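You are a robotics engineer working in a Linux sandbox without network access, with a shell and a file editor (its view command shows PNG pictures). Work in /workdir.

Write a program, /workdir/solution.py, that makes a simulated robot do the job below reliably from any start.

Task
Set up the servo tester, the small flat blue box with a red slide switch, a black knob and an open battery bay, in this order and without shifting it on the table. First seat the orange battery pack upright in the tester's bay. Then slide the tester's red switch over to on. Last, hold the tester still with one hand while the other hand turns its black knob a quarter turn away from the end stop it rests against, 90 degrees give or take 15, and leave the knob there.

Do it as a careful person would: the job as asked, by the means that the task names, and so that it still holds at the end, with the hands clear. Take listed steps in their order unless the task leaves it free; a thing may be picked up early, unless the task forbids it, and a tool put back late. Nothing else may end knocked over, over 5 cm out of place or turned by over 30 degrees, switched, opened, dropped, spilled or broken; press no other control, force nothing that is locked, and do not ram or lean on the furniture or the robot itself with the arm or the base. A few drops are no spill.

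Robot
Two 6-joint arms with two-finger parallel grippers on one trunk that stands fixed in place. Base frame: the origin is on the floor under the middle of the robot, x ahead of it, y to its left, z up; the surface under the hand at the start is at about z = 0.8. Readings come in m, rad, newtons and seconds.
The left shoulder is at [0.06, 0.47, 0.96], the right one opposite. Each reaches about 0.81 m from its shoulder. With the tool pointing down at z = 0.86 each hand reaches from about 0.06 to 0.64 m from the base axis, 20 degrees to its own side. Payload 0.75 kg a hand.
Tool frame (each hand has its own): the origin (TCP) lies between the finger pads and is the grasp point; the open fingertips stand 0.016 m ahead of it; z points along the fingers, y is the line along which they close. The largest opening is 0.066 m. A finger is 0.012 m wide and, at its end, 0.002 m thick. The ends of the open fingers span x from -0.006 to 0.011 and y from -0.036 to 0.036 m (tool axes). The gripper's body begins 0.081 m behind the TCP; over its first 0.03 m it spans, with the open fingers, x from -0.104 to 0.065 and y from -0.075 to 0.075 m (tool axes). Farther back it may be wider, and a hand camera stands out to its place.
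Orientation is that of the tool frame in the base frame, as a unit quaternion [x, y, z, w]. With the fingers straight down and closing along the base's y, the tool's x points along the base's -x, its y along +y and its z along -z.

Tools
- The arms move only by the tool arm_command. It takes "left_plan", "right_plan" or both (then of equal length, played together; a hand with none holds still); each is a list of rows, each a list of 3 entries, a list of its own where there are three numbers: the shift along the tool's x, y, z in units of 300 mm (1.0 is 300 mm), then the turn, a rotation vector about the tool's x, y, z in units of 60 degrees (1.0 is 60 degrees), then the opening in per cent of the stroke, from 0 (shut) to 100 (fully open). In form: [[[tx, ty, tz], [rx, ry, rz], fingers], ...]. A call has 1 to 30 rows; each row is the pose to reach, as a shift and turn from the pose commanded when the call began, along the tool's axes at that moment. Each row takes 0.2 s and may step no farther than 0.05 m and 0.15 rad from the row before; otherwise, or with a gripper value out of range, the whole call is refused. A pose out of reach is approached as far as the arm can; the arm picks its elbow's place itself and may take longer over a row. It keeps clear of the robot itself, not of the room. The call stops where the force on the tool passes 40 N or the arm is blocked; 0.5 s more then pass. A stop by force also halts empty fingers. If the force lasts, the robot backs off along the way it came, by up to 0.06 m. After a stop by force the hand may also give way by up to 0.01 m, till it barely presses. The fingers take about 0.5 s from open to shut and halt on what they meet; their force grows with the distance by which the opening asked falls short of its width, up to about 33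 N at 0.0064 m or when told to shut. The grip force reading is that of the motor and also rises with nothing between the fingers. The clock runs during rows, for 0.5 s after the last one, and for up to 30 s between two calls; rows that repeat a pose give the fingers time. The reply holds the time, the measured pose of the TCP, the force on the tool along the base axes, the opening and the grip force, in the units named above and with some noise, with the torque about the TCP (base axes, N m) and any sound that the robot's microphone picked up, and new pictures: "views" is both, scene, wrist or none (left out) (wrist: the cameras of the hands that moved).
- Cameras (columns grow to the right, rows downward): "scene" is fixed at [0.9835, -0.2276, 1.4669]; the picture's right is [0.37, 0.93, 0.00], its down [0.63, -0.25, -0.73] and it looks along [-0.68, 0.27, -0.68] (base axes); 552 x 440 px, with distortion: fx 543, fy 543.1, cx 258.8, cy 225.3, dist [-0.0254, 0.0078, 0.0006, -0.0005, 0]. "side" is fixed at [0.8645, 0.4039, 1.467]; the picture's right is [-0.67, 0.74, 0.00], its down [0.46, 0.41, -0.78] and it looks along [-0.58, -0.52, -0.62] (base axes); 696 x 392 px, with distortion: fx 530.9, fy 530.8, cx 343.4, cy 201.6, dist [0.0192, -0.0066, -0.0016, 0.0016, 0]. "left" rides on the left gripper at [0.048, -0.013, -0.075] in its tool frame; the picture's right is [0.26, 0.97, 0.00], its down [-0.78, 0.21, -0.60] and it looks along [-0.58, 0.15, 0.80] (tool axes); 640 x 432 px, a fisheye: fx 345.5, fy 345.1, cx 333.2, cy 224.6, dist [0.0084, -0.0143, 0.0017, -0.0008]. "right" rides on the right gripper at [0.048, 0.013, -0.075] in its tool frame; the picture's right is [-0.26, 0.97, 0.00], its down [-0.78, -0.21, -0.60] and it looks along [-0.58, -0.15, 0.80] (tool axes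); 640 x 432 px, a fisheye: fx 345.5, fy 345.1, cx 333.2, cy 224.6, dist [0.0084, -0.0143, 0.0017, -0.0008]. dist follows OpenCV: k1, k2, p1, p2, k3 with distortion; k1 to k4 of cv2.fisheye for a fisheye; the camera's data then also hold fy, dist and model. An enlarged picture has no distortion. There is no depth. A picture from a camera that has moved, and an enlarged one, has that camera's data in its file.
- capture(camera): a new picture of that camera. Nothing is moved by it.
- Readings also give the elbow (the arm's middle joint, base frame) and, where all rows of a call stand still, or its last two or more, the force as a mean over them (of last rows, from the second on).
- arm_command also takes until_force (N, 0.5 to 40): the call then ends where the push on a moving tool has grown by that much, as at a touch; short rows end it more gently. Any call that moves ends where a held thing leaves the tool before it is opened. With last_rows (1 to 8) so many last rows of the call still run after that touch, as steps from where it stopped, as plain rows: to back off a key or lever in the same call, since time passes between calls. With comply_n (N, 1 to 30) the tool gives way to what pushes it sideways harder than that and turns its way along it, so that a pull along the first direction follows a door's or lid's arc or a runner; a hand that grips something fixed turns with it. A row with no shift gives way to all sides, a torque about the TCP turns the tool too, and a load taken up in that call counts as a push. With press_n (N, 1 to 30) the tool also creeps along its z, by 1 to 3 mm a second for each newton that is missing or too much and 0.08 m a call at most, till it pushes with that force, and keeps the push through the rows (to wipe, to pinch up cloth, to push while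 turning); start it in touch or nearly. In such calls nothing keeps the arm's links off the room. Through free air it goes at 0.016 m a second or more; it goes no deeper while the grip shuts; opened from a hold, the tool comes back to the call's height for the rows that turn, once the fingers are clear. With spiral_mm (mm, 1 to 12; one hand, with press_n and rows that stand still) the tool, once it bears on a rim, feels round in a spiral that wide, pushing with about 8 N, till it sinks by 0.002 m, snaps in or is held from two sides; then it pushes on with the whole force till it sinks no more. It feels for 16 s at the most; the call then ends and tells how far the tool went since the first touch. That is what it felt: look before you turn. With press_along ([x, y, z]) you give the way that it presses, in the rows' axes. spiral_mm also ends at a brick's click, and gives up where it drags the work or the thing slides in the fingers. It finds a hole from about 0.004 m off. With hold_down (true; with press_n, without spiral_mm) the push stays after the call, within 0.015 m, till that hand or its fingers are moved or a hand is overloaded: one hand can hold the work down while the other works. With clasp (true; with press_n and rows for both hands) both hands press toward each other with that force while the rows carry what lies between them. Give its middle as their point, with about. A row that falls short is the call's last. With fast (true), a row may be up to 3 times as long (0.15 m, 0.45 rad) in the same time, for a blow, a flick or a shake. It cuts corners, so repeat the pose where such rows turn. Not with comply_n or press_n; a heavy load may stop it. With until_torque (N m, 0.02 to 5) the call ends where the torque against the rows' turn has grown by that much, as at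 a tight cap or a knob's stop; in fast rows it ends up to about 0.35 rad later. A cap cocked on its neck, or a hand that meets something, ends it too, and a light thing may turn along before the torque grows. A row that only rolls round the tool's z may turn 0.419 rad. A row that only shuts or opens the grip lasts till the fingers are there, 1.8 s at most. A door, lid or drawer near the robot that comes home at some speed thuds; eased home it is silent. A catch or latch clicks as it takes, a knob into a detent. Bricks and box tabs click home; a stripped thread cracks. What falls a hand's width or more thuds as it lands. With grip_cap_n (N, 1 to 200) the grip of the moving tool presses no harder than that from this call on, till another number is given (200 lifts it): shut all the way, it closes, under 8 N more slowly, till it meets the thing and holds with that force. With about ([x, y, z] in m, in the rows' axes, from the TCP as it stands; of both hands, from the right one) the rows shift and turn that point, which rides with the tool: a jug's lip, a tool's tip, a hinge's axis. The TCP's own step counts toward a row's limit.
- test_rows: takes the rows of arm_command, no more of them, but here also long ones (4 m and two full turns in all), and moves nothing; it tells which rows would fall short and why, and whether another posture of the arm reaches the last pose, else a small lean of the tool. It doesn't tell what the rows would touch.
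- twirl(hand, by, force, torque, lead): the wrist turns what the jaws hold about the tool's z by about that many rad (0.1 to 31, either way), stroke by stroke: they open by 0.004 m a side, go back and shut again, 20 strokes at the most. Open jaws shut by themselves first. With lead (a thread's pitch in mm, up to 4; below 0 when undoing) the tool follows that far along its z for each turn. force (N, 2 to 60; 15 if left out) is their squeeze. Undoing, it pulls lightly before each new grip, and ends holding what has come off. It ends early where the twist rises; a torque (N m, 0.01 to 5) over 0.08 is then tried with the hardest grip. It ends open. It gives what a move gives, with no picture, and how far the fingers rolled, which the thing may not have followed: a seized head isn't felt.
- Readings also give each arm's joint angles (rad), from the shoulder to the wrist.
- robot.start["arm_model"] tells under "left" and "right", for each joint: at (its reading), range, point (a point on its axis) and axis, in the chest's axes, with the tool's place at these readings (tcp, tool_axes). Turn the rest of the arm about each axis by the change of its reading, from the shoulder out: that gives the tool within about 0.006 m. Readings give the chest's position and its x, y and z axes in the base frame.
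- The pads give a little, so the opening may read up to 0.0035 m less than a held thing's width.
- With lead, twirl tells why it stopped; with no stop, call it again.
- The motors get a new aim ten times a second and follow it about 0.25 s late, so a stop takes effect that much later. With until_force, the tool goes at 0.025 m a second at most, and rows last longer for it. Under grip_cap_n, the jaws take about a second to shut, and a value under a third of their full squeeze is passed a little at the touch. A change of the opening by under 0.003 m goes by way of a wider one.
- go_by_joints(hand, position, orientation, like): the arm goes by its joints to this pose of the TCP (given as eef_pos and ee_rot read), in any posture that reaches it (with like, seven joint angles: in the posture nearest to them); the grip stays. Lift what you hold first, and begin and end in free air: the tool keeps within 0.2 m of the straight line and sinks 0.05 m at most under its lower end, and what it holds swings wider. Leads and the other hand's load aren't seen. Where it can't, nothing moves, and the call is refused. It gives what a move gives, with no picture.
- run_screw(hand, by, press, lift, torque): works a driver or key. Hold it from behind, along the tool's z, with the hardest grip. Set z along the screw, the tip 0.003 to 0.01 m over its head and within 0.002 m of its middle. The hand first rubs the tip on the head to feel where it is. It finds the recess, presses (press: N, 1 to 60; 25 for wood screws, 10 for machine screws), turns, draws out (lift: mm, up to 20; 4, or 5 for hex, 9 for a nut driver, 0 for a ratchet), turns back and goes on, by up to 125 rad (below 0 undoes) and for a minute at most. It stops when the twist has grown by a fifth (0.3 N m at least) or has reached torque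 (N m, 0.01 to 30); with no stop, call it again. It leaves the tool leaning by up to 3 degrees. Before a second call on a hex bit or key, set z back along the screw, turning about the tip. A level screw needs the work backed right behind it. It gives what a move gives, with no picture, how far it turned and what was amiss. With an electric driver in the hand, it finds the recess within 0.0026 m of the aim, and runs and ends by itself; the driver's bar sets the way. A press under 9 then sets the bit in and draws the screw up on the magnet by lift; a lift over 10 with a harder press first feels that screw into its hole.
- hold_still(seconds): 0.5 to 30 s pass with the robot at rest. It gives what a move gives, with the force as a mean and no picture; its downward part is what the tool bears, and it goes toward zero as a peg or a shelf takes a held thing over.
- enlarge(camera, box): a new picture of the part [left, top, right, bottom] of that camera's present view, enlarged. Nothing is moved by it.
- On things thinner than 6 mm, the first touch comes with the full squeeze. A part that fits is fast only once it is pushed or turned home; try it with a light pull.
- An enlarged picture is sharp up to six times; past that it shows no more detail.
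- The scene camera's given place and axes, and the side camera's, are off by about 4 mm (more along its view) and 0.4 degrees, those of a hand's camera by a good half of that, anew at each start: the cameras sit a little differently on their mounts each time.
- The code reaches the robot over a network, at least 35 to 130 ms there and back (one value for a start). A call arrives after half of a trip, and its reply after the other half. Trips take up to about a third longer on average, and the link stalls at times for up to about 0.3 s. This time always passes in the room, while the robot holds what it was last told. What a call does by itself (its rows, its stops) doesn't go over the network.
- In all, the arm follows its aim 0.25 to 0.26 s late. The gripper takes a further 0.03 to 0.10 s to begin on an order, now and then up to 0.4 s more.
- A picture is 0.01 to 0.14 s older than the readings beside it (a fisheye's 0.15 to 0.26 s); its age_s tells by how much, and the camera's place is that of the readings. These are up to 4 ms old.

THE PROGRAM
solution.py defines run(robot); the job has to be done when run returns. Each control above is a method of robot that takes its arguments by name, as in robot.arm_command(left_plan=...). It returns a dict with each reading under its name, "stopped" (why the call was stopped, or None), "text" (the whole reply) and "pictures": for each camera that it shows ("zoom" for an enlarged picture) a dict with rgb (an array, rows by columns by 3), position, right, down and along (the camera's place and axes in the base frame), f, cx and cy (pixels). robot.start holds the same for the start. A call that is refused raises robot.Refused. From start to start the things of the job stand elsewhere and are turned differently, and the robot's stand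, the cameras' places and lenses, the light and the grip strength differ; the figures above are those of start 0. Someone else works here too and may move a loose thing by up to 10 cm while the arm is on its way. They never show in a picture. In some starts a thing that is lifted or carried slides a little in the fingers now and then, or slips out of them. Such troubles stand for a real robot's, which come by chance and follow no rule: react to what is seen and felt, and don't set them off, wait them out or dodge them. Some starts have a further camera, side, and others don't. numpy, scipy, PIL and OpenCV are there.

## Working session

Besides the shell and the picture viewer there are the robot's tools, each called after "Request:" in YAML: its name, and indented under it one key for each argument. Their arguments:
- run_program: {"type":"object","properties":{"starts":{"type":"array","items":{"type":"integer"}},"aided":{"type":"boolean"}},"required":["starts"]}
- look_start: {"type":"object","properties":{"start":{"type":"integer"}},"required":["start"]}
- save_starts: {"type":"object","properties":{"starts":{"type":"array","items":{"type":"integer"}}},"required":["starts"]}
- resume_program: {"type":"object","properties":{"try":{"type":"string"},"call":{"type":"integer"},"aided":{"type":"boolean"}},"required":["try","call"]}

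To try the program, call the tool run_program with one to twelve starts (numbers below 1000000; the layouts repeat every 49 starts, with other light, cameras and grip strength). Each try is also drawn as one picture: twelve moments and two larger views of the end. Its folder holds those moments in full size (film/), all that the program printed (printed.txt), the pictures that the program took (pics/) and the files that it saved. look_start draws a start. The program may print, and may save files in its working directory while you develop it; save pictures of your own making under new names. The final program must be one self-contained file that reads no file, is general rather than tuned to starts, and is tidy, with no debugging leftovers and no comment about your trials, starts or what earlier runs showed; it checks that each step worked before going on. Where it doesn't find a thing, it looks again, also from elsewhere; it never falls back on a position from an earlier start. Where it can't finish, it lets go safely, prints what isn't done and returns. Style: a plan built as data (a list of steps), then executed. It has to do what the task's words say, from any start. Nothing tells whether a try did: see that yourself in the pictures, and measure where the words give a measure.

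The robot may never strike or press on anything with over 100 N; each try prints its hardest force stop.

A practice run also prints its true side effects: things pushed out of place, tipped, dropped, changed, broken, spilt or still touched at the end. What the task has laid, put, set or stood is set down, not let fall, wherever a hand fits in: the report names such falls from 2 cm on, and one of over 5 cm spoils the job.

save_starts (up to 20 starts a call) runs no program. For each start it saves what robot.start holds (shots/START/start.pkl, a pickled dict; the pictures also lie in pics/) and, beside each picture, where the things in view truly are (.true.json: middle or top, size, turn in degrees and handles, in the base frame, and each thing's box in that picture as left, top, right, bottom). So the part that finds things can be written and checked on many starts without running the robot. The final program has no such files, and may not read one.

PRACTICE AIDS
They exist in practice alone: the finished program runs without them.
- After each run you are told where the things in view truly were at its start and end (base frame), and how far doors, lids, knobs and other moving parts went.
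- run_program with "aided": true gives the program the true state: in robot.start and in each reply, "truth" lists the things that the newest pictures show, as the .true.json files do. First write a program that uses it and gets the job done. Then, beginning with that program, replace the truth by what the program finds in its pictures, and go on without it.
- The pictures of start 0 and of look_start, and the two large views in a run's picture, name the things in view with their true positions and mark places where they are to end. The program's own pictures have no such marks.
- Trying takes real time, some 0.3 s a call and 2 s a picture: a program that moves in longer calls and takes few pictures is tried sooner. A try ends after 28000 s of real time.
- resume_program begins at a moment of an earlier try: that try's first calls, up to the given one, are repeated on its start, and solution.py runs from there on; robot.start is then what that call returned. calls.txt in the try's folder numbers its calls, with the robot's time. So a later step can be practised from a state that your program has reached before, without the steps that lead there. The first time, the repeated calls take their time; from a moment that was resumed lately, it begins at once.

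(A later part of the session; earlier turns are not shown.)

```bash
cd /workdir/dev; cat job.py
```

```text
from bench import *
# ------------------------------------------------------------------ the job

QUARTER_TURN = rad(90)
HOLD_FORCE = 9


class Job:
    """The steps' actions and checks, and the way back to order after trouble."""

    def __init__(self, robot):
        readings, aims = dict(robot.start), {}
        self.arms = [Arm(robot, side, readings, aims) for side in ('left', 'right')]
        self.bench = Bench(robot, self.arms)
        self.troubles = Trouble, robot.Refused
        self.down = []              # the arms that work among the things, in the order that they came
        self.held = None            # how a hand holds the battery pack, with where it was taken from as its goal
        self.lost = False

    def perform(self, step):
        """Works at a step until its check passes. After trouble the hands withdraw and all is looked over anew."""
        for _ in range(step.tries):
            if not self.lost and step.done(self):
                break
            note('==', 'recover' if self.lost else step.name)  #DBG
            try:
                (Job.survey if self.lost else step.act)(self)
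                self.lost = False
            except self.troubles as trouble:
                print(f'While trying to {step.name}: {trouble}.')
                self.lost = True
            truth(self)  #DBG
        return not self.lost and step.done(self)

    # ---- coming and going

    def enter(self, arm, pose, opening):
        """Brings the hand to just above a pose at the tester, calibrating it on the way."""
        self.down.append(arm)
        arm.grip = opening
        arm.travel(arm.vantage(pose, self.bench.tester))
        self.bench.sight_tester(arm)
        arm.move(raised(pose, HOVER))
        self.bench.sight_tester(arm)

    def descend(self, arm, pose):
        arm.move(raised(pose, 9 * MM), 2 * MM)
        arm.move(pose, 1.2 * MM)
        if arm.miss(pose) > 4 * MM:
            raise Trouble(f'the {arm.side} hand does not get down to its place')

    def leave(self, arm):
        """Lifts a hand off what it works at, back to its vantage. Only the battery pack stays held."""
        carrying = self.holding() is arm
        arm.ease()
        if not carrying and arm.opening > arm.grip + 5 * MM:
            arm.set_grip(arm.opening + 14 * MM)
        pose = arm.pose
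        lifted = raised(pose, 32 * MM if carrying else HOVER)
        arm.follow(line(pose, lifted) + line(lifted, arm.vantage(pose, self.bench.tester)))
        self.down.remove(arm)

    def withdraw(self):
        """Parks both hands, the last to come first."""
        for arm in sorted(self.arms, key=lambda arm: -self.down.index(arm) if arm in self.down else -2):
            if arm in self.down:
                self.leave(arm)
            arm.park()

    def holding(self):
        """The arm that still holds the battery pack, if any."""
        if self.held and self.held.arm.opening < 12 * MM:
            self.held = None
        return self.held and self.held.arm

    def look_over(self):
        self.withdraw()
        self.bench.review()
        if not self.bench.seated and not self.holding():
            self.bench.find_pack()

    def let_go(self):
        """Stands a held battery pack back where it came from, and clears the hands."""
        for act in (self.withdraw, lambda: self.holding() and self.put(self.held.goal, False), self.withdraw):
            try:
                act()
            except self.troubles as trouble:
                print(f'While letting go: {trouble}.')

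    # ---- survey

    def survey(self):
        self.withdraw()
        for arm in self.arms:
            arm.forget()
        self.bench.find_tester()
        self.look_over()

    def surveyed(self):
        return self.bench.pack is not None

    # ---- battery pack

    def carry_pack(self):
        """Takes the battery pack to the bay, or else to a spot where it can be grasped better."""
        bench = self.bench
        in_hand = self.holding()
        move, to_seat = plan_carry(self.arms, bench.tester, bench.pack, bench.free_spots, self.held)
        arm = move.arm
        arm.grip = 0 if in_hand else STROKE
        self.down.append(arm)
        if to_seat:
            arm.travel(arm.vantage(raised(move.goal @ move.grasp, 0 if in_hand else -45 * MM), bench.tester))
            bench.sight_tester(arm)
        if not in_hand:
            self.pick(move)
        self.put(move.goal, to_seat)
        self.look_over()

    def pick(self, move):
        bench, arm, planned = self.bench, move.arm, self.bench.pack
        arm.travel(arm.vantage(planned @ move.grasp, planned))
        bench.sight_pack(arm, on_table(8 * MM, rad(10)))
        for back in (0.4, 0, 0):
            distance, angle = gap(planned, bench.pack)
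            if distance > 30 * MM or angle > rad(15):
                raise Trouble('the battery pack is not where it was')
            grasp = bench.pack @ move.grasp
            if arm.miss(grasp) > 1.5 * MM:
                arm.move(blend(grasp, arm.vantage(grasp, bench.pack), back), 1.0 if back else 1.5 * MM)
                bench.sight_pack(arm, on_table(3 * MM, rad(5)))
        arm.set_grip(0)
        note('gripped', arm.opening, move.width, show(inv(bench.pack @ move.grasp) @ arm.pose))  #DBG
        if abs(arm.opening - move.width + 1.5 * MM) > 3.5 * MM:
            raise Trouble('the fingers did not close on the battery pack')
        self.held = Carry(arm, inv(bench.pack) @ arm.pose, move.width, bench.pack)

    def check_grasp(self, at_bay):
        """Measures anew how the battery pack sits in the hand."""
        arm = self.holding()
        if not arm:
            raise Trouble('the battery pack has slipped out of the fingers')
        self.bench.track_pack(arm, arm.pose @ inv(self.held.grasp), at_bay)
        self.held = self.held._replace(grasp=inv(self.bench.pack) @ arm.pose)

    def put(self, goal, at_bay):
        bench, arm = self.bench, self.held.arm
        self.down = [arm]
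        depth = BAY_RIM - BAY_FLOOR if at_bay else 0
        arm.travel(arm.drawn_in(raised(goal, depth + 22 * MM) @ self.held.grasp), self.holding)
        self.check_grasp(at_bay)
        above = raised(goal, depth + 7 * MM)
        arm.move(raised(above, 7 * MM) @ self.held.grasp)
        for _ in range(4):
            arm.move(above @ self.held.grasp, (1 if at_bay else 3) * MM)
            self.check_grasp(at_bay)
            foot = carry(inv(above) @ bench.pack, -UP * PACK[1, 2])
            note('off', show(inv(above) @ bench.pack), np.round(foot * 1e3, 1))  #DBG
            if not at_bay or norm(foot[:2]) < 1.2 * MM and gap(above, bench.pack)[1] < rad(2.5):
                break
        for height in (depth - 8 * MM, 2 * MM) if at_bay else (2 * MM,):
            pose = raised(goal, height) @ self.held.grasp
            arm.follow(line(arm.pose, pose, 8 * MM), free=False)
            note('lowered', show(inv(pose) @ arm.pose), np.round((arm.pose - pose)[:3, 3] * 1e3, 1))  #DBG
            if (arm.pose - pose)[2, 3] > 5.5 * MM:
                raise Trouble('the battery pack does not go down')
        arm.press(5)
        note('pressed', show(inv(goal) @ arm.pose @ inv(self.held.grasp)))  #DBG
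        arm.ease()
        self.held = None
        self.leave(arm)
        bench.seated = at_bay

    def pack_seated(self):
        return self.bench.seated

    # ---- switch

    def slide_switch(self):
        """Pushes the switch's cap along with a fingertip, a few millimetres at a time, until it is at its end."""
        bench, before = self.bench, self.bench.slid
        arm, opening, pose = plan_slide(self.arms, bench.tester, before)
        self.enter(arm, pose, opening)
        self.descend(arm, pose)
        way, ahead, clicked = bench.tester[:3, 0], 0.0, False
        for _ in range(10):
            step = np.clip(SWITCH_TRAVEL - bench.slid, 1.5 * MM, 4 * MM)
            arm.follow(line(arm.pose, moved(pose, way * (ahead + step))), free=False)
            ahead = (arm.pose - pose)[:3, 3] @ way
            if clicked:
                bench.slid = SWITCH_TRAVEL
            elif 'click' in arm.heard:
                bench.slid, clicked = SWITCH_TRAVEL - MM, True
            bench.read_controls([arm.view(arm.snap(), bench.hands())])
            note('   pushed', np.round((arm.pose - pose)[:3, 3] @ bench.tester[:3, :3] * 1e3, 1))  #DBG
            if bench.slid > SWITCH_TRAVEL - 0.6 * MM or ahead > SWITCH_TRAVEL - before + 4 * PUSH_GAP:
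                break
        arm.move(moved(arm.pose, -way * PUSH_GAP))
        self.leave(arm)
        self.look_over()

    def switched_on(self):
        return self.bench.slid > SWITCH_TRAVEL - 1.2 * MM

    # ---- knob

    def rest_of_turn(self):
        """The angle that the knob has yet to turn, counterclockwise from above."""
        bench = self.bench
        return bench.end_stop + np.sign(DIAL_MIDDLE - bench.end_stop) * QUARTER_TURN - bench.pointer

    def turn_knob(self):
        """One hand holds the tester down while the other turns the knob, in as many strokes as it takes."""
        bench = self.bench
        if bench.pointer is None:
            raise Trouble("the knob's pointer is not to be seen")
        arm, start, stroke, holder, hold = plan_turn(self.arms, bench.tester, self.rest_of_turn())
        self.enter(holder, hold, 0)
        self.descend(holder, hold)
        holder.press(HOLD_FORCE)
        note('holding', show(inv(bench.tester) @ holder.pose), show(inv(bench.tester) @ hold))  #DBG
        self.check_hold(holder, hold)
        self.enter(arm, start, KNOB_OPENING)
        for _ in range(int(QUARTER_TURN / abs(stroke)) + 3):
            angle = np.clip(self.rest_of_turn(), -abs(stroke), abs(stroke))
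            axis = carry(bench.tester, KNOB_GRIP)
            start = moved(start, (axis - carry(start, PAD)) * [1, 1, 0])
            self.descend(arm, start if angle * stroke > 0 else moved(start, spin=-UP * angle, pivot=axis))
            self.check_hold(holder, hold)
            self.twist(arm, axis, angle)
            lifted = raised(arm.pose, HOVER)
            arm.follow(line(arm.pose, lifted) + line(lifted, raised(start, HOVER)))
            bench.read_controls(bench.inspect() + [bench.sight_tester(arm)])
            note('turned', np.degrees(bench.end_stop - bench.pointer), 'holder', show(inv(hold) @ holder.pose))  #DBG
            truth(self)  #DBG
            if abs(self.rest_of_turn()) < rad(6):
                break
        self.look_over()

    def check_hold(self, holder, hold):
        """Makes sure that the holding hand bears on the tester; a stop of either arm takes its push off."""
        if not holder.settled:
            holder.press(HOLD_FORCE)
        if (holder.pose - hold)[2, 3] < -SHORT - 4 * MM:
            raise Trouble('the holding hand has missed the tester')

    def twist(self, arm, axis, angle):
        """Grips the knob, turns it by the angle and lets go."""
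        arm.set_grip(0, 12)
        note('knob gripped', arm.opening, np.round((carry(arm.pose, PAD) - axis) * 1e3, 1), 'bend %.2f' % arm.q[2])  #DBG
        if not 17 * MM < arm.opening < 28 * MM:
            raise Trouble('the fingers did not close on the knob')
        gripped = arm.pose
        arm.follow(swung(gripped, axis, angle, int(abs(angle) / rad(4)) + 2)[1:], free=False)
        self.bench.pointer += rotvec(arm.pose[:3, :3] @ gripped[:3, :3].T)[2]
        arm.set_grip(KNOB_OPENING)

    def knob_turned(self):
        return self.bench.pointer is not None and abs(self.rest_of_turn()) < rad(9)


Step = namedtuple('Step', 'name act done tries')

PLAN = [
    Step('find the tester and the battery pack', Job.survey, Job.surveyed, 3),
    Step('seat the battery pack in the bay', Job.carry_pack, Job.pack_seated, 16),
    Step('slide the switch to on', Job.slide_switch, Job.switched_on, 7),
    Step('turn the knob a quarter turn while holding the tester', Job.turn_knob, Job.knob_turned, 7),
]


def run(robot):
    job = Job(robot)
    if not all(job.perform(step) for step in PLAN):
        job.let_go()
    undone = [step.name for step in PLAN if not step.done(job)]
    print('Not done: ' + '; '.join(undone) + '.' if undone else 'All steps are done.')
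```

```bash
cd /workdir/dev; cat geom.py arm.py
```

```text
import itertools
from collections import namedtuple

import cv2
import numpy as np
from scipy.linalg import block_diag
from scipy.spatial.distance import cdist
from scipy.spatial.transform import Rotation

MM = 0.001
TABLE = 0.8
UP = np.array([0.0, 0.0, 1.0])
rad, inv, norm = np.radians, np.linalg.inv, np.linalg.norm


# ------------------------------------------------------------------ geometry

def frame(p=(0, 0, 0), R=None):
    T = np.eye(4)
    T[:3, 3] = p
    if R is not None:
        T[:3, :3] = R
    return T


def turn(v):
    return Rotation.from_rotvec(v).as_matrix()


def rotvec(R):
    return Rotation.from_matrix(R).as_rotvec()


def carry(T, points):
    return np.asarray(points) @ T[:3, :3].T + T[:3, 3]


def unit(v):
    return v / np.maximum(norm(v, axis=-1, keepdims=True), 1e-12)


def wrap(angle):
    return (angle + np.pi) % (2 * np.pi) - np.pi


def heading(v):
    return np.arctan2(v[1], v[0])


def flat(x, y, yaw, z=TABLE):
    return frame([x, y, z], turn(UP * yaw))


def moved(T, shift=(0, 0, 0), spin=(0, 0, 0), pivot=None):
    """T turned about a pivot (its own origin if none), then shifted, both in base axes."""
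    R = turn(np.asarray(spin, float))
    pivot = T[:3, 3] if pivot is None else pivot
    return frame(pivot + R @ (T[:3, 3] - pivot) + shift, R @ T[:3, :3])


def blend(A, B, t):
    return moved(A, t * (B[:3, 3] - A[:3, 3]), t * rotvec(B[:3, :3] @ A[:3, :3].T))


def gap(A, B):
    return norm(A[:3, 3] - B[:3, 3]), norm(rotvec(A[:3, :3].T @ B[:3, :3]))


def lean(azimuth, tilt):
    """Tool axes with the fingers tilted from straight down toward an azimuth."""
    return turn(UP * azimuth) @ turn([0, np.pi - tilt, 0])


def block(centre, size):
    """Low and high corner, in metres, of a box given in millimetres."""
    return (np.array(centre) + np.outer([-0.5, 0.5], size)) * MM


def corners(box):
    return np.array(list(itertools.product(*box.T)))



def note(*a):  #DBG
    print(*a, flush=True)  #DBG
from vision import *
# ------------------------------------------------------------------ one arm

STROKE = 66 * MM
PAD = np.array([3.5, 0, 10]) * MM           # middle of the finger pads, in the tool frame
TIP = np.array([3.5, 0, 16.3]) * MM         # middle and half size of the shut fingertips' end
TIP_HALF = np.array([4.8, 2.9, 0]) * MM
CAMERA, GAZE = np.array([48, 0, -75]) * MM, 0.24    # the hand camera's place, and the slope of its best line of sight
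SAFE_HEIGHT = TABLE + 0.125                 # above this a hand, with or without the battery, clears everything
ELBOW_CRANK = np.arctan(0.2)                # the upper arm's line lies this far off the joints' zero
JOINT_STIFFNESS = np.array([136, 136, 136, 28, 40, 40])


class Trouble(Exception):
    """A step cannot go on as it was planned."""


def hand_shape(side, opening):
    """The gripper as spheres in the tool frame, from the fingertips back: rows of x, y, z and radius."""
    rows = []
    for z in (14.4, 9, 3, -5, -15, -28, -44, -64):
        back = 16.3 - z
        half = min(1.45 + 0.205 * back, 15)
        xs = np.linspace(max(-1.3 - 0.356 * back, -25) + half, 8.3 + 0.21 * back - half, 2 + (z > 5))
        rows += [(x, sign * (opening / 2 / MM + half), z, 1.2 * half) for x in xs for sign in (-1, 1)]
    rows += [(x, y, -96, 16.5) for x in (-14, 14) for y in np.linspace(-64, 64, 7)]
    rows += [(0, 0, z, 32) for z in (-130, -165, -200)]
    rows += [(-50, 0, -128, 20), (-90, 0, -120, 31), (54, 14.5 if side == 'right' else -14.5, -83, 15)]
    return np.array(rows) * MM


def placed(poses, shape):
    return shape[:, :3] @ np.swapaxes(poses[..., :3, :3], -1, -2) + poses[..., None, :3, 3]


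def lowest(poses, shape):
    return (placed(poses, shape)[..., 2] - shape[:, 3]).min(-1)


def raised(poses, height):
    return frame(UP * height) @ poses


def clearance(poses, shape, obstacles):
    """Least distance of the shape, at each pose, from the obstacles: pairs of a pose and a box."""
    result = np.full(poses.shape[:-2], np.inf)
    for pose, box in obstacles:
        beyond = np.abs(placed(inv(pose) @ poses, shape) - box.mean(0)) - (box[1] - box[0]) / 2
        distance = np.sqrt((np.maximum(beyond, 0) ** 2) @ np.ones(3))
        result = np.minimum(result, (distance - shape[:, 3]).min(-1))
    return result


def line(start, goal, step=25 * MM):
    """Poses along a straight move, closer together toward its ends."""
    distance, angle = gap(start, goal)
    count = int(1.5 * max(distance / step, angle / 0.11) + min(distance / (5 * MM), 2)) + 2
    return [blend(start, goal, s) for s in (1 - np.cos(np.linspace(0, np.pi, count + 1)[1:])) / 2]


class Linkage:
    """Kinematics in six angles: waist, shoulder, elbow bend, forearm roll, wrist pitch, wrist roll.

    The bias holds an offset for each angle, a shift of the whole arm and a turn of the tool."""

    def __init__(self, start, side):
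        model = start['arm_model'][side]
        points = np.array(model['point'])
        self.side = side
        self.shoulder = points[1] + np.round(start['chest position'], 3)
        self.upper, self.fore = norm(points[3] - points[1]), norm(points[5] - points[3])
        self.hand = norm(model['tcp'] - points[5])
        self.bias = np.zeros(12)

    def wrist(self, poses):
        return poses[..., :3, 3] - self.hand * self.flange(poses)[..., 2] - self.shoulder - self.bias[6:9]

    def flange(self, poses):
        return poses[..., :3, :3] @ turn(-self.bias[9:])

    def joints(self, poses):
        w = self.wrist(poses)
        d, out = norm(w, axis=-1), unit(w * [1, 1, 0])
        bend = np.arccos(np.clip((d * d - self.upper ** 2 - self.fore ** 2) / (2 * self.upper * self.fore), -1, 1))
        lift = np.arccos(w[..., 2] / d) - np.arcsin(np.clip(self.fore * np.sin(bend) / d, -1, 1))
        c, s = np.cos(lift + bend)[..., None], np.sin(lift + bend)[..., None]
        M = np.stack([c * out - s * UP, np.cross(UP, out), s * out + c * UP], -2) @ self.flange(poses)
        return np.stack([np.arctan2(w[..., 1], w[..., 0]), lift, bend, np.arctan2(M[..., 1, 2], M[..., 0, 2]),
                         np.arccos(np.clip(M[..., 2, 2], -1, 1)), np.arctan2(M[..., 2, 1], -M[..., 2, 0])],
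                        -1) - self.bias[:6]

    def forward(self, q):
        q = q + self.bias[:6]
        upper = turn(UP * q[0]) @ turn([0, q[1], 0])
        fore = upper @ turn([0, q[2], 0])
        R = fore @ Rotation.from_euler('ZYZ', q[3:]).as_matrix()
        reach = self.upper * upper[:, 2] + self.fore * fore[:, 2] + self.hand * R[:, 2]
        return frame(self.shoulder + self.bias[6:9] + reach, R @ turn(self.bias[9:]))

    def jacobian(self, q):
        T = self.forward(q)
        nudged = [self.forward(q + step) for step in np.eye(6) * 1e-5]
        return np.array([np.r_[U[:3, 3] - T[:3, 3], rotvec(U[:3, :3] @ T[:3, :3].T)] for U in nudged]).T / 1e-5

    def outward(self, point):
        return heading(point - self.shoulder)

    def strain(self, poses):
        """How awkward each pose is for the arm; infinite near a joint's end or a straight joint."""
        _, lift, bend, roll, pitch, spin = np.moveaxis(self.joints(poses), -1, 0)
        tilt = np.arccos(np.clip(-poses[..., 2, 2], -1, 1))
        fine = (lift < 1.36) & (bend > 0.4) & (bend < 2.6) & (np.abs(roll) < 1.7)
        fine &= (pitch > 0.3) & (pitch < 2.05) & (np.abs(spin) < 2.85)
        cost = (tilt ** 2 + 8 * np.maximum(0.9 - bend, 0) ** 2 + 120 * np.maximum(0.62 - bend, 0) ** 2
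                + 40 * np.maximum(lift - 1.25, 0) ** 2 + 6 * np.maximum(0.6 - pitch, 0) ** 2 + 0.03 * spin ** 2)
        return np.where(fine, cost, np.inf)

    def drawn_in(self, pose):
        """The pose, drawn toward the shoulder as far as it takes to keep the elbow well bent."""
        w = self.wrist(pose)
        excess = norm(w[:2]) - np.sqrt((0.93 * (self.upper + self.fore)) ** 2 - w[2] ** 2)
        return moved(pose, -max(excess, 0) * unit(w * [1, 1, 0]))

    def vantage(self, pose, subject):
        """Where the hand, drawn back from the pose, has the subject in the clear part of its camera's picture."""
        pose = moved(pose, UP * 30 * MM - pose[:3, 2] * [120, 120, 60] * MM)
        x, y, z = carry(inv(pose), subject[:3, 3]) - CAMERA
        aside = pose[:3, :3] @ [x + GAZE * z, y / 2, 0] * [1, 1, 0]
        return self.drawn_in(moved(pose, unit(aside) * min(norm(aside), 50 * MM)))

    def aloft(self, pose):
        lack = SAFE_HEIGHT - lowest(pose, hand_shape(self.side, STROKE))
        return self.drawn_in(raised(pose, lack)) if lack > 0 else pose

    def route(self, start, goal):
        """Poses that lead up from the start, across by the joints and down to the goal."""
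        first, last = self.aloft(start), self.aloft(goal)
        a, b = self.joints(first), self.joints(last)
        distance, angle = gap(first, last)
        count = int(1.25 * max(distance / 0.04, angle / 0.12, np.abs(b - a).max() / 0.14)) + 2
        s = np.linspace(0, 1, count + 1)[1:]
        across = [self.aloft(self.forward(a + k * (b - a))) for k in s - 0.1 * np.sin(2 * np.pi * s)]
        return line(start, first) * (first is not start) + across + line(last, goal) * (last is not goal)

    @property
    def home(self):
        place = np.array([0.33, 0.76 * self.shoulder[1], 1.02])
        return frame(place, lean(self.outward(place), rad(10)))

    def spheres(self, poses, opening):
        """Hand and forearm at each pose, as rows of x, y, z and radius in the base frame."""
        shape, q = hand_shape(self.side, opening), self.joints(poses)
        wrist = self.shoulder + self.wrist(poses)
        slope = (q[..., 1] + q[..., 2])[..., None]
        back = -np.sin(slope) * unit(self.wrist(poses) * [1, 1, 0]) - np.cos(slope) * UP
        forearm = wrist[..., None, :] + back[..., None, :] * np.array([[0.05], [0.1], [0.15]])
        centres = np.concatenate([placed(poses, shape), forearm], -2)
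        radii = np.broadcast_to(np.r_[shape[:, 3], [35 * MM] * 3], centres.shape[:-1])
        return np.concatenate([centres, radii[..., None]], -1)


class Friction:
    """How far each joint rests from its command: a sag, less a drag in the direction of its last move."""

    def __init__(self, linkage):
        self.linkage = linkage
        self.terms = np.array([[0, 27, 6, 0, 1, 0], [2, 20, 7, 2.5, 3, 2.5]]).T * 1e-3
        self.bounds = self.terms + np.multiply.outer([-1, 1], self.terms * [0, 0.6] + [0.014, 0.001])
        self.doubt = np.array([np.diag([sag, drag]) ** 2 for sag, drag in
                               zip([1, 3, 3, 2, 2, 2], [1, 3, 2, 1.5, 1.5, 1.5])]) * 1e-6

    def weights(self, q, way):
        load = np.ones(6)
        load[1] = norm((self.linkage.forward(q)[:3, 3] - self.linkage.shoulder)[:2]) / 0.5
        return np.c_[load, -way * load]

    def lag(self, q, way=np.zeros(6)):
        return (self.terms * self.weights(q, way)).sum(1)

    def learn(self, q, way, miss, travel):
        """Kalman update from a free move's miss; the sag is the less certain, the more the posture changed."""
        self.doubt[:, 0, 0] += (np.array([1, 2, 3, 6, 5, 6]) * 1e-3 * min(0.15 + 2 * travel, 1)) ** 2
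        h = self.weights(q, way) * np.abs(way)[:, None]
        pull = np.einsum('jab,jb->ja', self.doubt, h)
        gain = pull / ((pull * h).sum(1) + 2.5e-3 ** 2)[:, None]
        self.terms = np.clip(self.terms + gain * np.clip(miss, -0.015, 0.015)[:, None], *self.bounds)
        self.doubt -= gain[:, :, None] * pull[:, None]


class Arm(Linkage):
    """Moves one arm precisely: it learns the joints' friction from the readings and their bias from its camera.

    Both arms share the latest readings, and the aims: the joint angles last commanded, which any stop voids."""

    def __init__(self, robot, side, readings, aims):
        super().__init__(robot.start, side)
        self.robot, self.readings, self.aims = robot, readings, aims
        self.plain = Linkage(robot.start, side)
        self.forget()
        self.friction = Friction(self.plain)
        self.grip, self.heard = STROKE, ''
        picture = robot.start['pictures'][side]
        view = View(picture, camera_pose(picture), spread(3 * MM, rad(0.15)))
        fit([view], [Body([('finger', finger_outline(self.opening), None)], self.read)], 10 * MM)
        self.mount = inv(self.read) @ view.pose

    @property
    def read(self):
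        return frame(self.readings[self.side + '_eef_pos'],
                     Rotation.from_quat(self.readings[self.side + '_ee_rot']).as_matrix())

    @property
    def q(self):
        """The joints' readings, refined by the finer reading of the tool's place."""
        mirror = 1 if self.side == 'right' else -1
        q = np.delete(self.readings[self.side + '_joint angles'], 2) * [mirror, 1, 1, mirror, 1, mirror]
        q[1:3] += ELBOW_CRANK, -ELBOW_CRANK
        return q + np.linalg.pinv(self.plain.jacobian(q)[:3]) @ (self.read - self.plain.forward(q))[:3, 3]

    @property
    def pose(self):
        return self.forward(self.q)

    @property
    def slack(self):
        """The command under which the arm stays where it is and presses on nothing."""
        return self.q - self.friction.lag(self.q)

    @property
    def opening(self):
        return self.readings[self.side + '_opening']

    def forget(self):
        self.bias = np.zeros(12)
        self.doubt = np.diag(np.repeat([0.012, 0.03, 9 * MM, 0.004], [2, 4, 3, 3]) ** 2)

    def bias_effect(self):
        return np.c_[self.jacobian(self.q), block_diag(np.eye(3), self.pose[:3, :3])]

    def snap(self):
        self.doubt[6:, 6:] += spread(0.5 * MM, 0.003)
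        return self.robot.capture(camera=self.side)['pictures'][self.side]

    def view(self, picture, blinds):
        """The hand camera's picture, placed as well as the arm's bias is known."""
        effect = self.bias_effect()
        return View(picture, self.pose @ self.mount, effect @ self.doubt @ effect.T, self.pose[:3, 3], blinds)

    def learn(self, view):
        """Kalman update of the bias from a fitted view of this hand's camera."""
        gain = self.doubt @ self.bias_effect().T @ inv(view.prior_doubt)
        self.bias += gain @ view.drift()
        self.doubt += gain @ (view.doubt - view.prior_doubt) @ gain.T
        self.bias[6:9] += (view.pose @ inv(self.mount) - self.pose)[:3, 3]

    @property
    def settled(self):
        return self.side in self.aims

    def commanded(self):
        """The joint angles last commanded. Where they are not known, a move to where the arm stands settles them."""
        if not self.settled:
            aim = self.slack
            pose = self.plain.forward(aim)
            self.readings.update(self.robot.go_by_joints(
                hand=self.side, position=pose[:3, 3].tolist(), like=list(self.readings[self.side + '_joint angles']),
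                orientation=Rotation.from_matrix(pose[:3, :3]).as_quat().tolist()))
            self.aims[self.side] = aim
        return self.aims[self.side]

    def send(self, aims, **options):
        """Commands the joint angles one after the other; tells whether all went through without a stop."""
        rows, at = [], self.commanded()
        for aim in aims:
            distance, angle = gap(self.plain.forward(at), self.plain.forward(aim))
            count = int(max(distance / 0.046, angle / 0.138, np.abs(aim - at).max() / 0.2)) + 1
            rows += [at + (aim - at) * (k + 1) / count for k in range(count)]
            at = aim
        for batch in np.array_split(rows, (len(rows) + 29) // 30):
            steps = [inv(self.plain.forward(self.commanded())) @ self.plain.forward(aim) for aim in batch]
            plan = [[(D[:3, 3] / 0.3).tolist(), (rotvec(D[:3, :3]) / rad(60)).tolist(), 100 * self.grip / STROKE]
                    for D in steps]
            reply = self.robot.arm_command(**{self.side + '_plan': plan}, **options)
            self.readings.update(reply)
            if reply['stopped'] or 'reach' in reply['text']: note('   !!', self.side, reply['stopped'], [l for l in reply['text'].split('\n') if 'reach' in l])  #DBG
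            self.aims[self.side], self.heard = batch[-1], str(reply.get('heard'))
            if reply['stopped']:
                self.aims.clear()
                return False
        return True

    def follow(self, poses, free=True):
        """Runs through the poses with each joint led by its friction, then eases the lead so that nothing creeps.

        What a move through free air misses by teaches the friction."""
        lag, start = self.friction.lag, self.q
        aims, at, way = [], start, np.zeros(6)
        for q in self.joints(np.array(poses)):
            before, way = way, np.where(np.abs(q - at) > 4e-4, np.sign(q - at), way)
            if np.abs(lag(at, way) - lag(at, before)).max() > 5e-3:
                aims.append(at - lag(at, way))
            aims.append(q - lag(q, way))
            at = q
        done = self.send(aims + aims[-1:] * 2 + [at - lag(at)])
        if done and free:
            self.friction.learn(at, way, self.q - at, norm(at - start))
        note('   %5.1f %s n%2d way %s miss %s mm %s terms %s' % (self.readings['clock'], self.side[0], len(aims), ''.join('-0+'[int(w) + 1] for w in way), np.round((self.q - at) * 1e3).astype(int), np.round((self.pose - poses[-1])[:3, 3] * 1e3, 1), np.round(self.friction.terms * 1e3).astype(int).tolist()))  #DBG
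        return done

    def move(self, goal, within=1.0, tries=4):
        """Goes straight to the goal and corrects until the fingertips are within so many metres of it."""
        for _ in range(tries):
            if self.follow(line(self.pose, goal)) and self.miss(goal) < within:
                break

    def miss(self, goal):
        """The fingertips' distance from the goal, of which height counts half."""
        return norm((carry(self.pose, TIP) - carry(goal, TIP)) * [1, 1, 0.5])

    def travel(self, goal, go_on=lambda: True):
        """Goes to the goal over the top of everything, as long as the function says to go on."""
        for _ in range(8):
            if self.follow(self.route(self.pose, goal)) and self.miss(goal) < 15 * MM or not go_on():
                return
            self.aims.pop(self.side, None)
        raise Trouble(f'the {self.side} hand does not get where it should')

    def park(self):
        if self.miss(self.home) > 30 * MM:
            self.travel(self.home)

    def set_grip(self, opening, force=200):
        self.grip = min(opening, STROKE)
        self.send([self.commanded()] * 2, grip_cap_n=force)

    def lead(self, force):
        """How far each joint's command must run ahead for the hand to press down with the force."""
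        return self.jacobian(self.q)[2] * -force / JOINT_STIFFNESS

    def press(self, force):
        """Leans down on what is just under the hand, and stays so."""
        start = self.q - self.friction.lag(self.q, np.eye(6)[1])
        self.send([start + self.lead(force) * s for s in (0, 0.2, 0.4, 0.6, 0.8, 1, 1)])
        note('   press', self.side, 'lead', np.round(self.lead(force) * 1e3), 'e', np.round((self.q - self.commanded()) * 1e3), self.readings[self.side + '_ft_force'])  #DBG

    def ease(self):
        """Takes off whatever the arm presses with."""
        self.send([self.slack])
```

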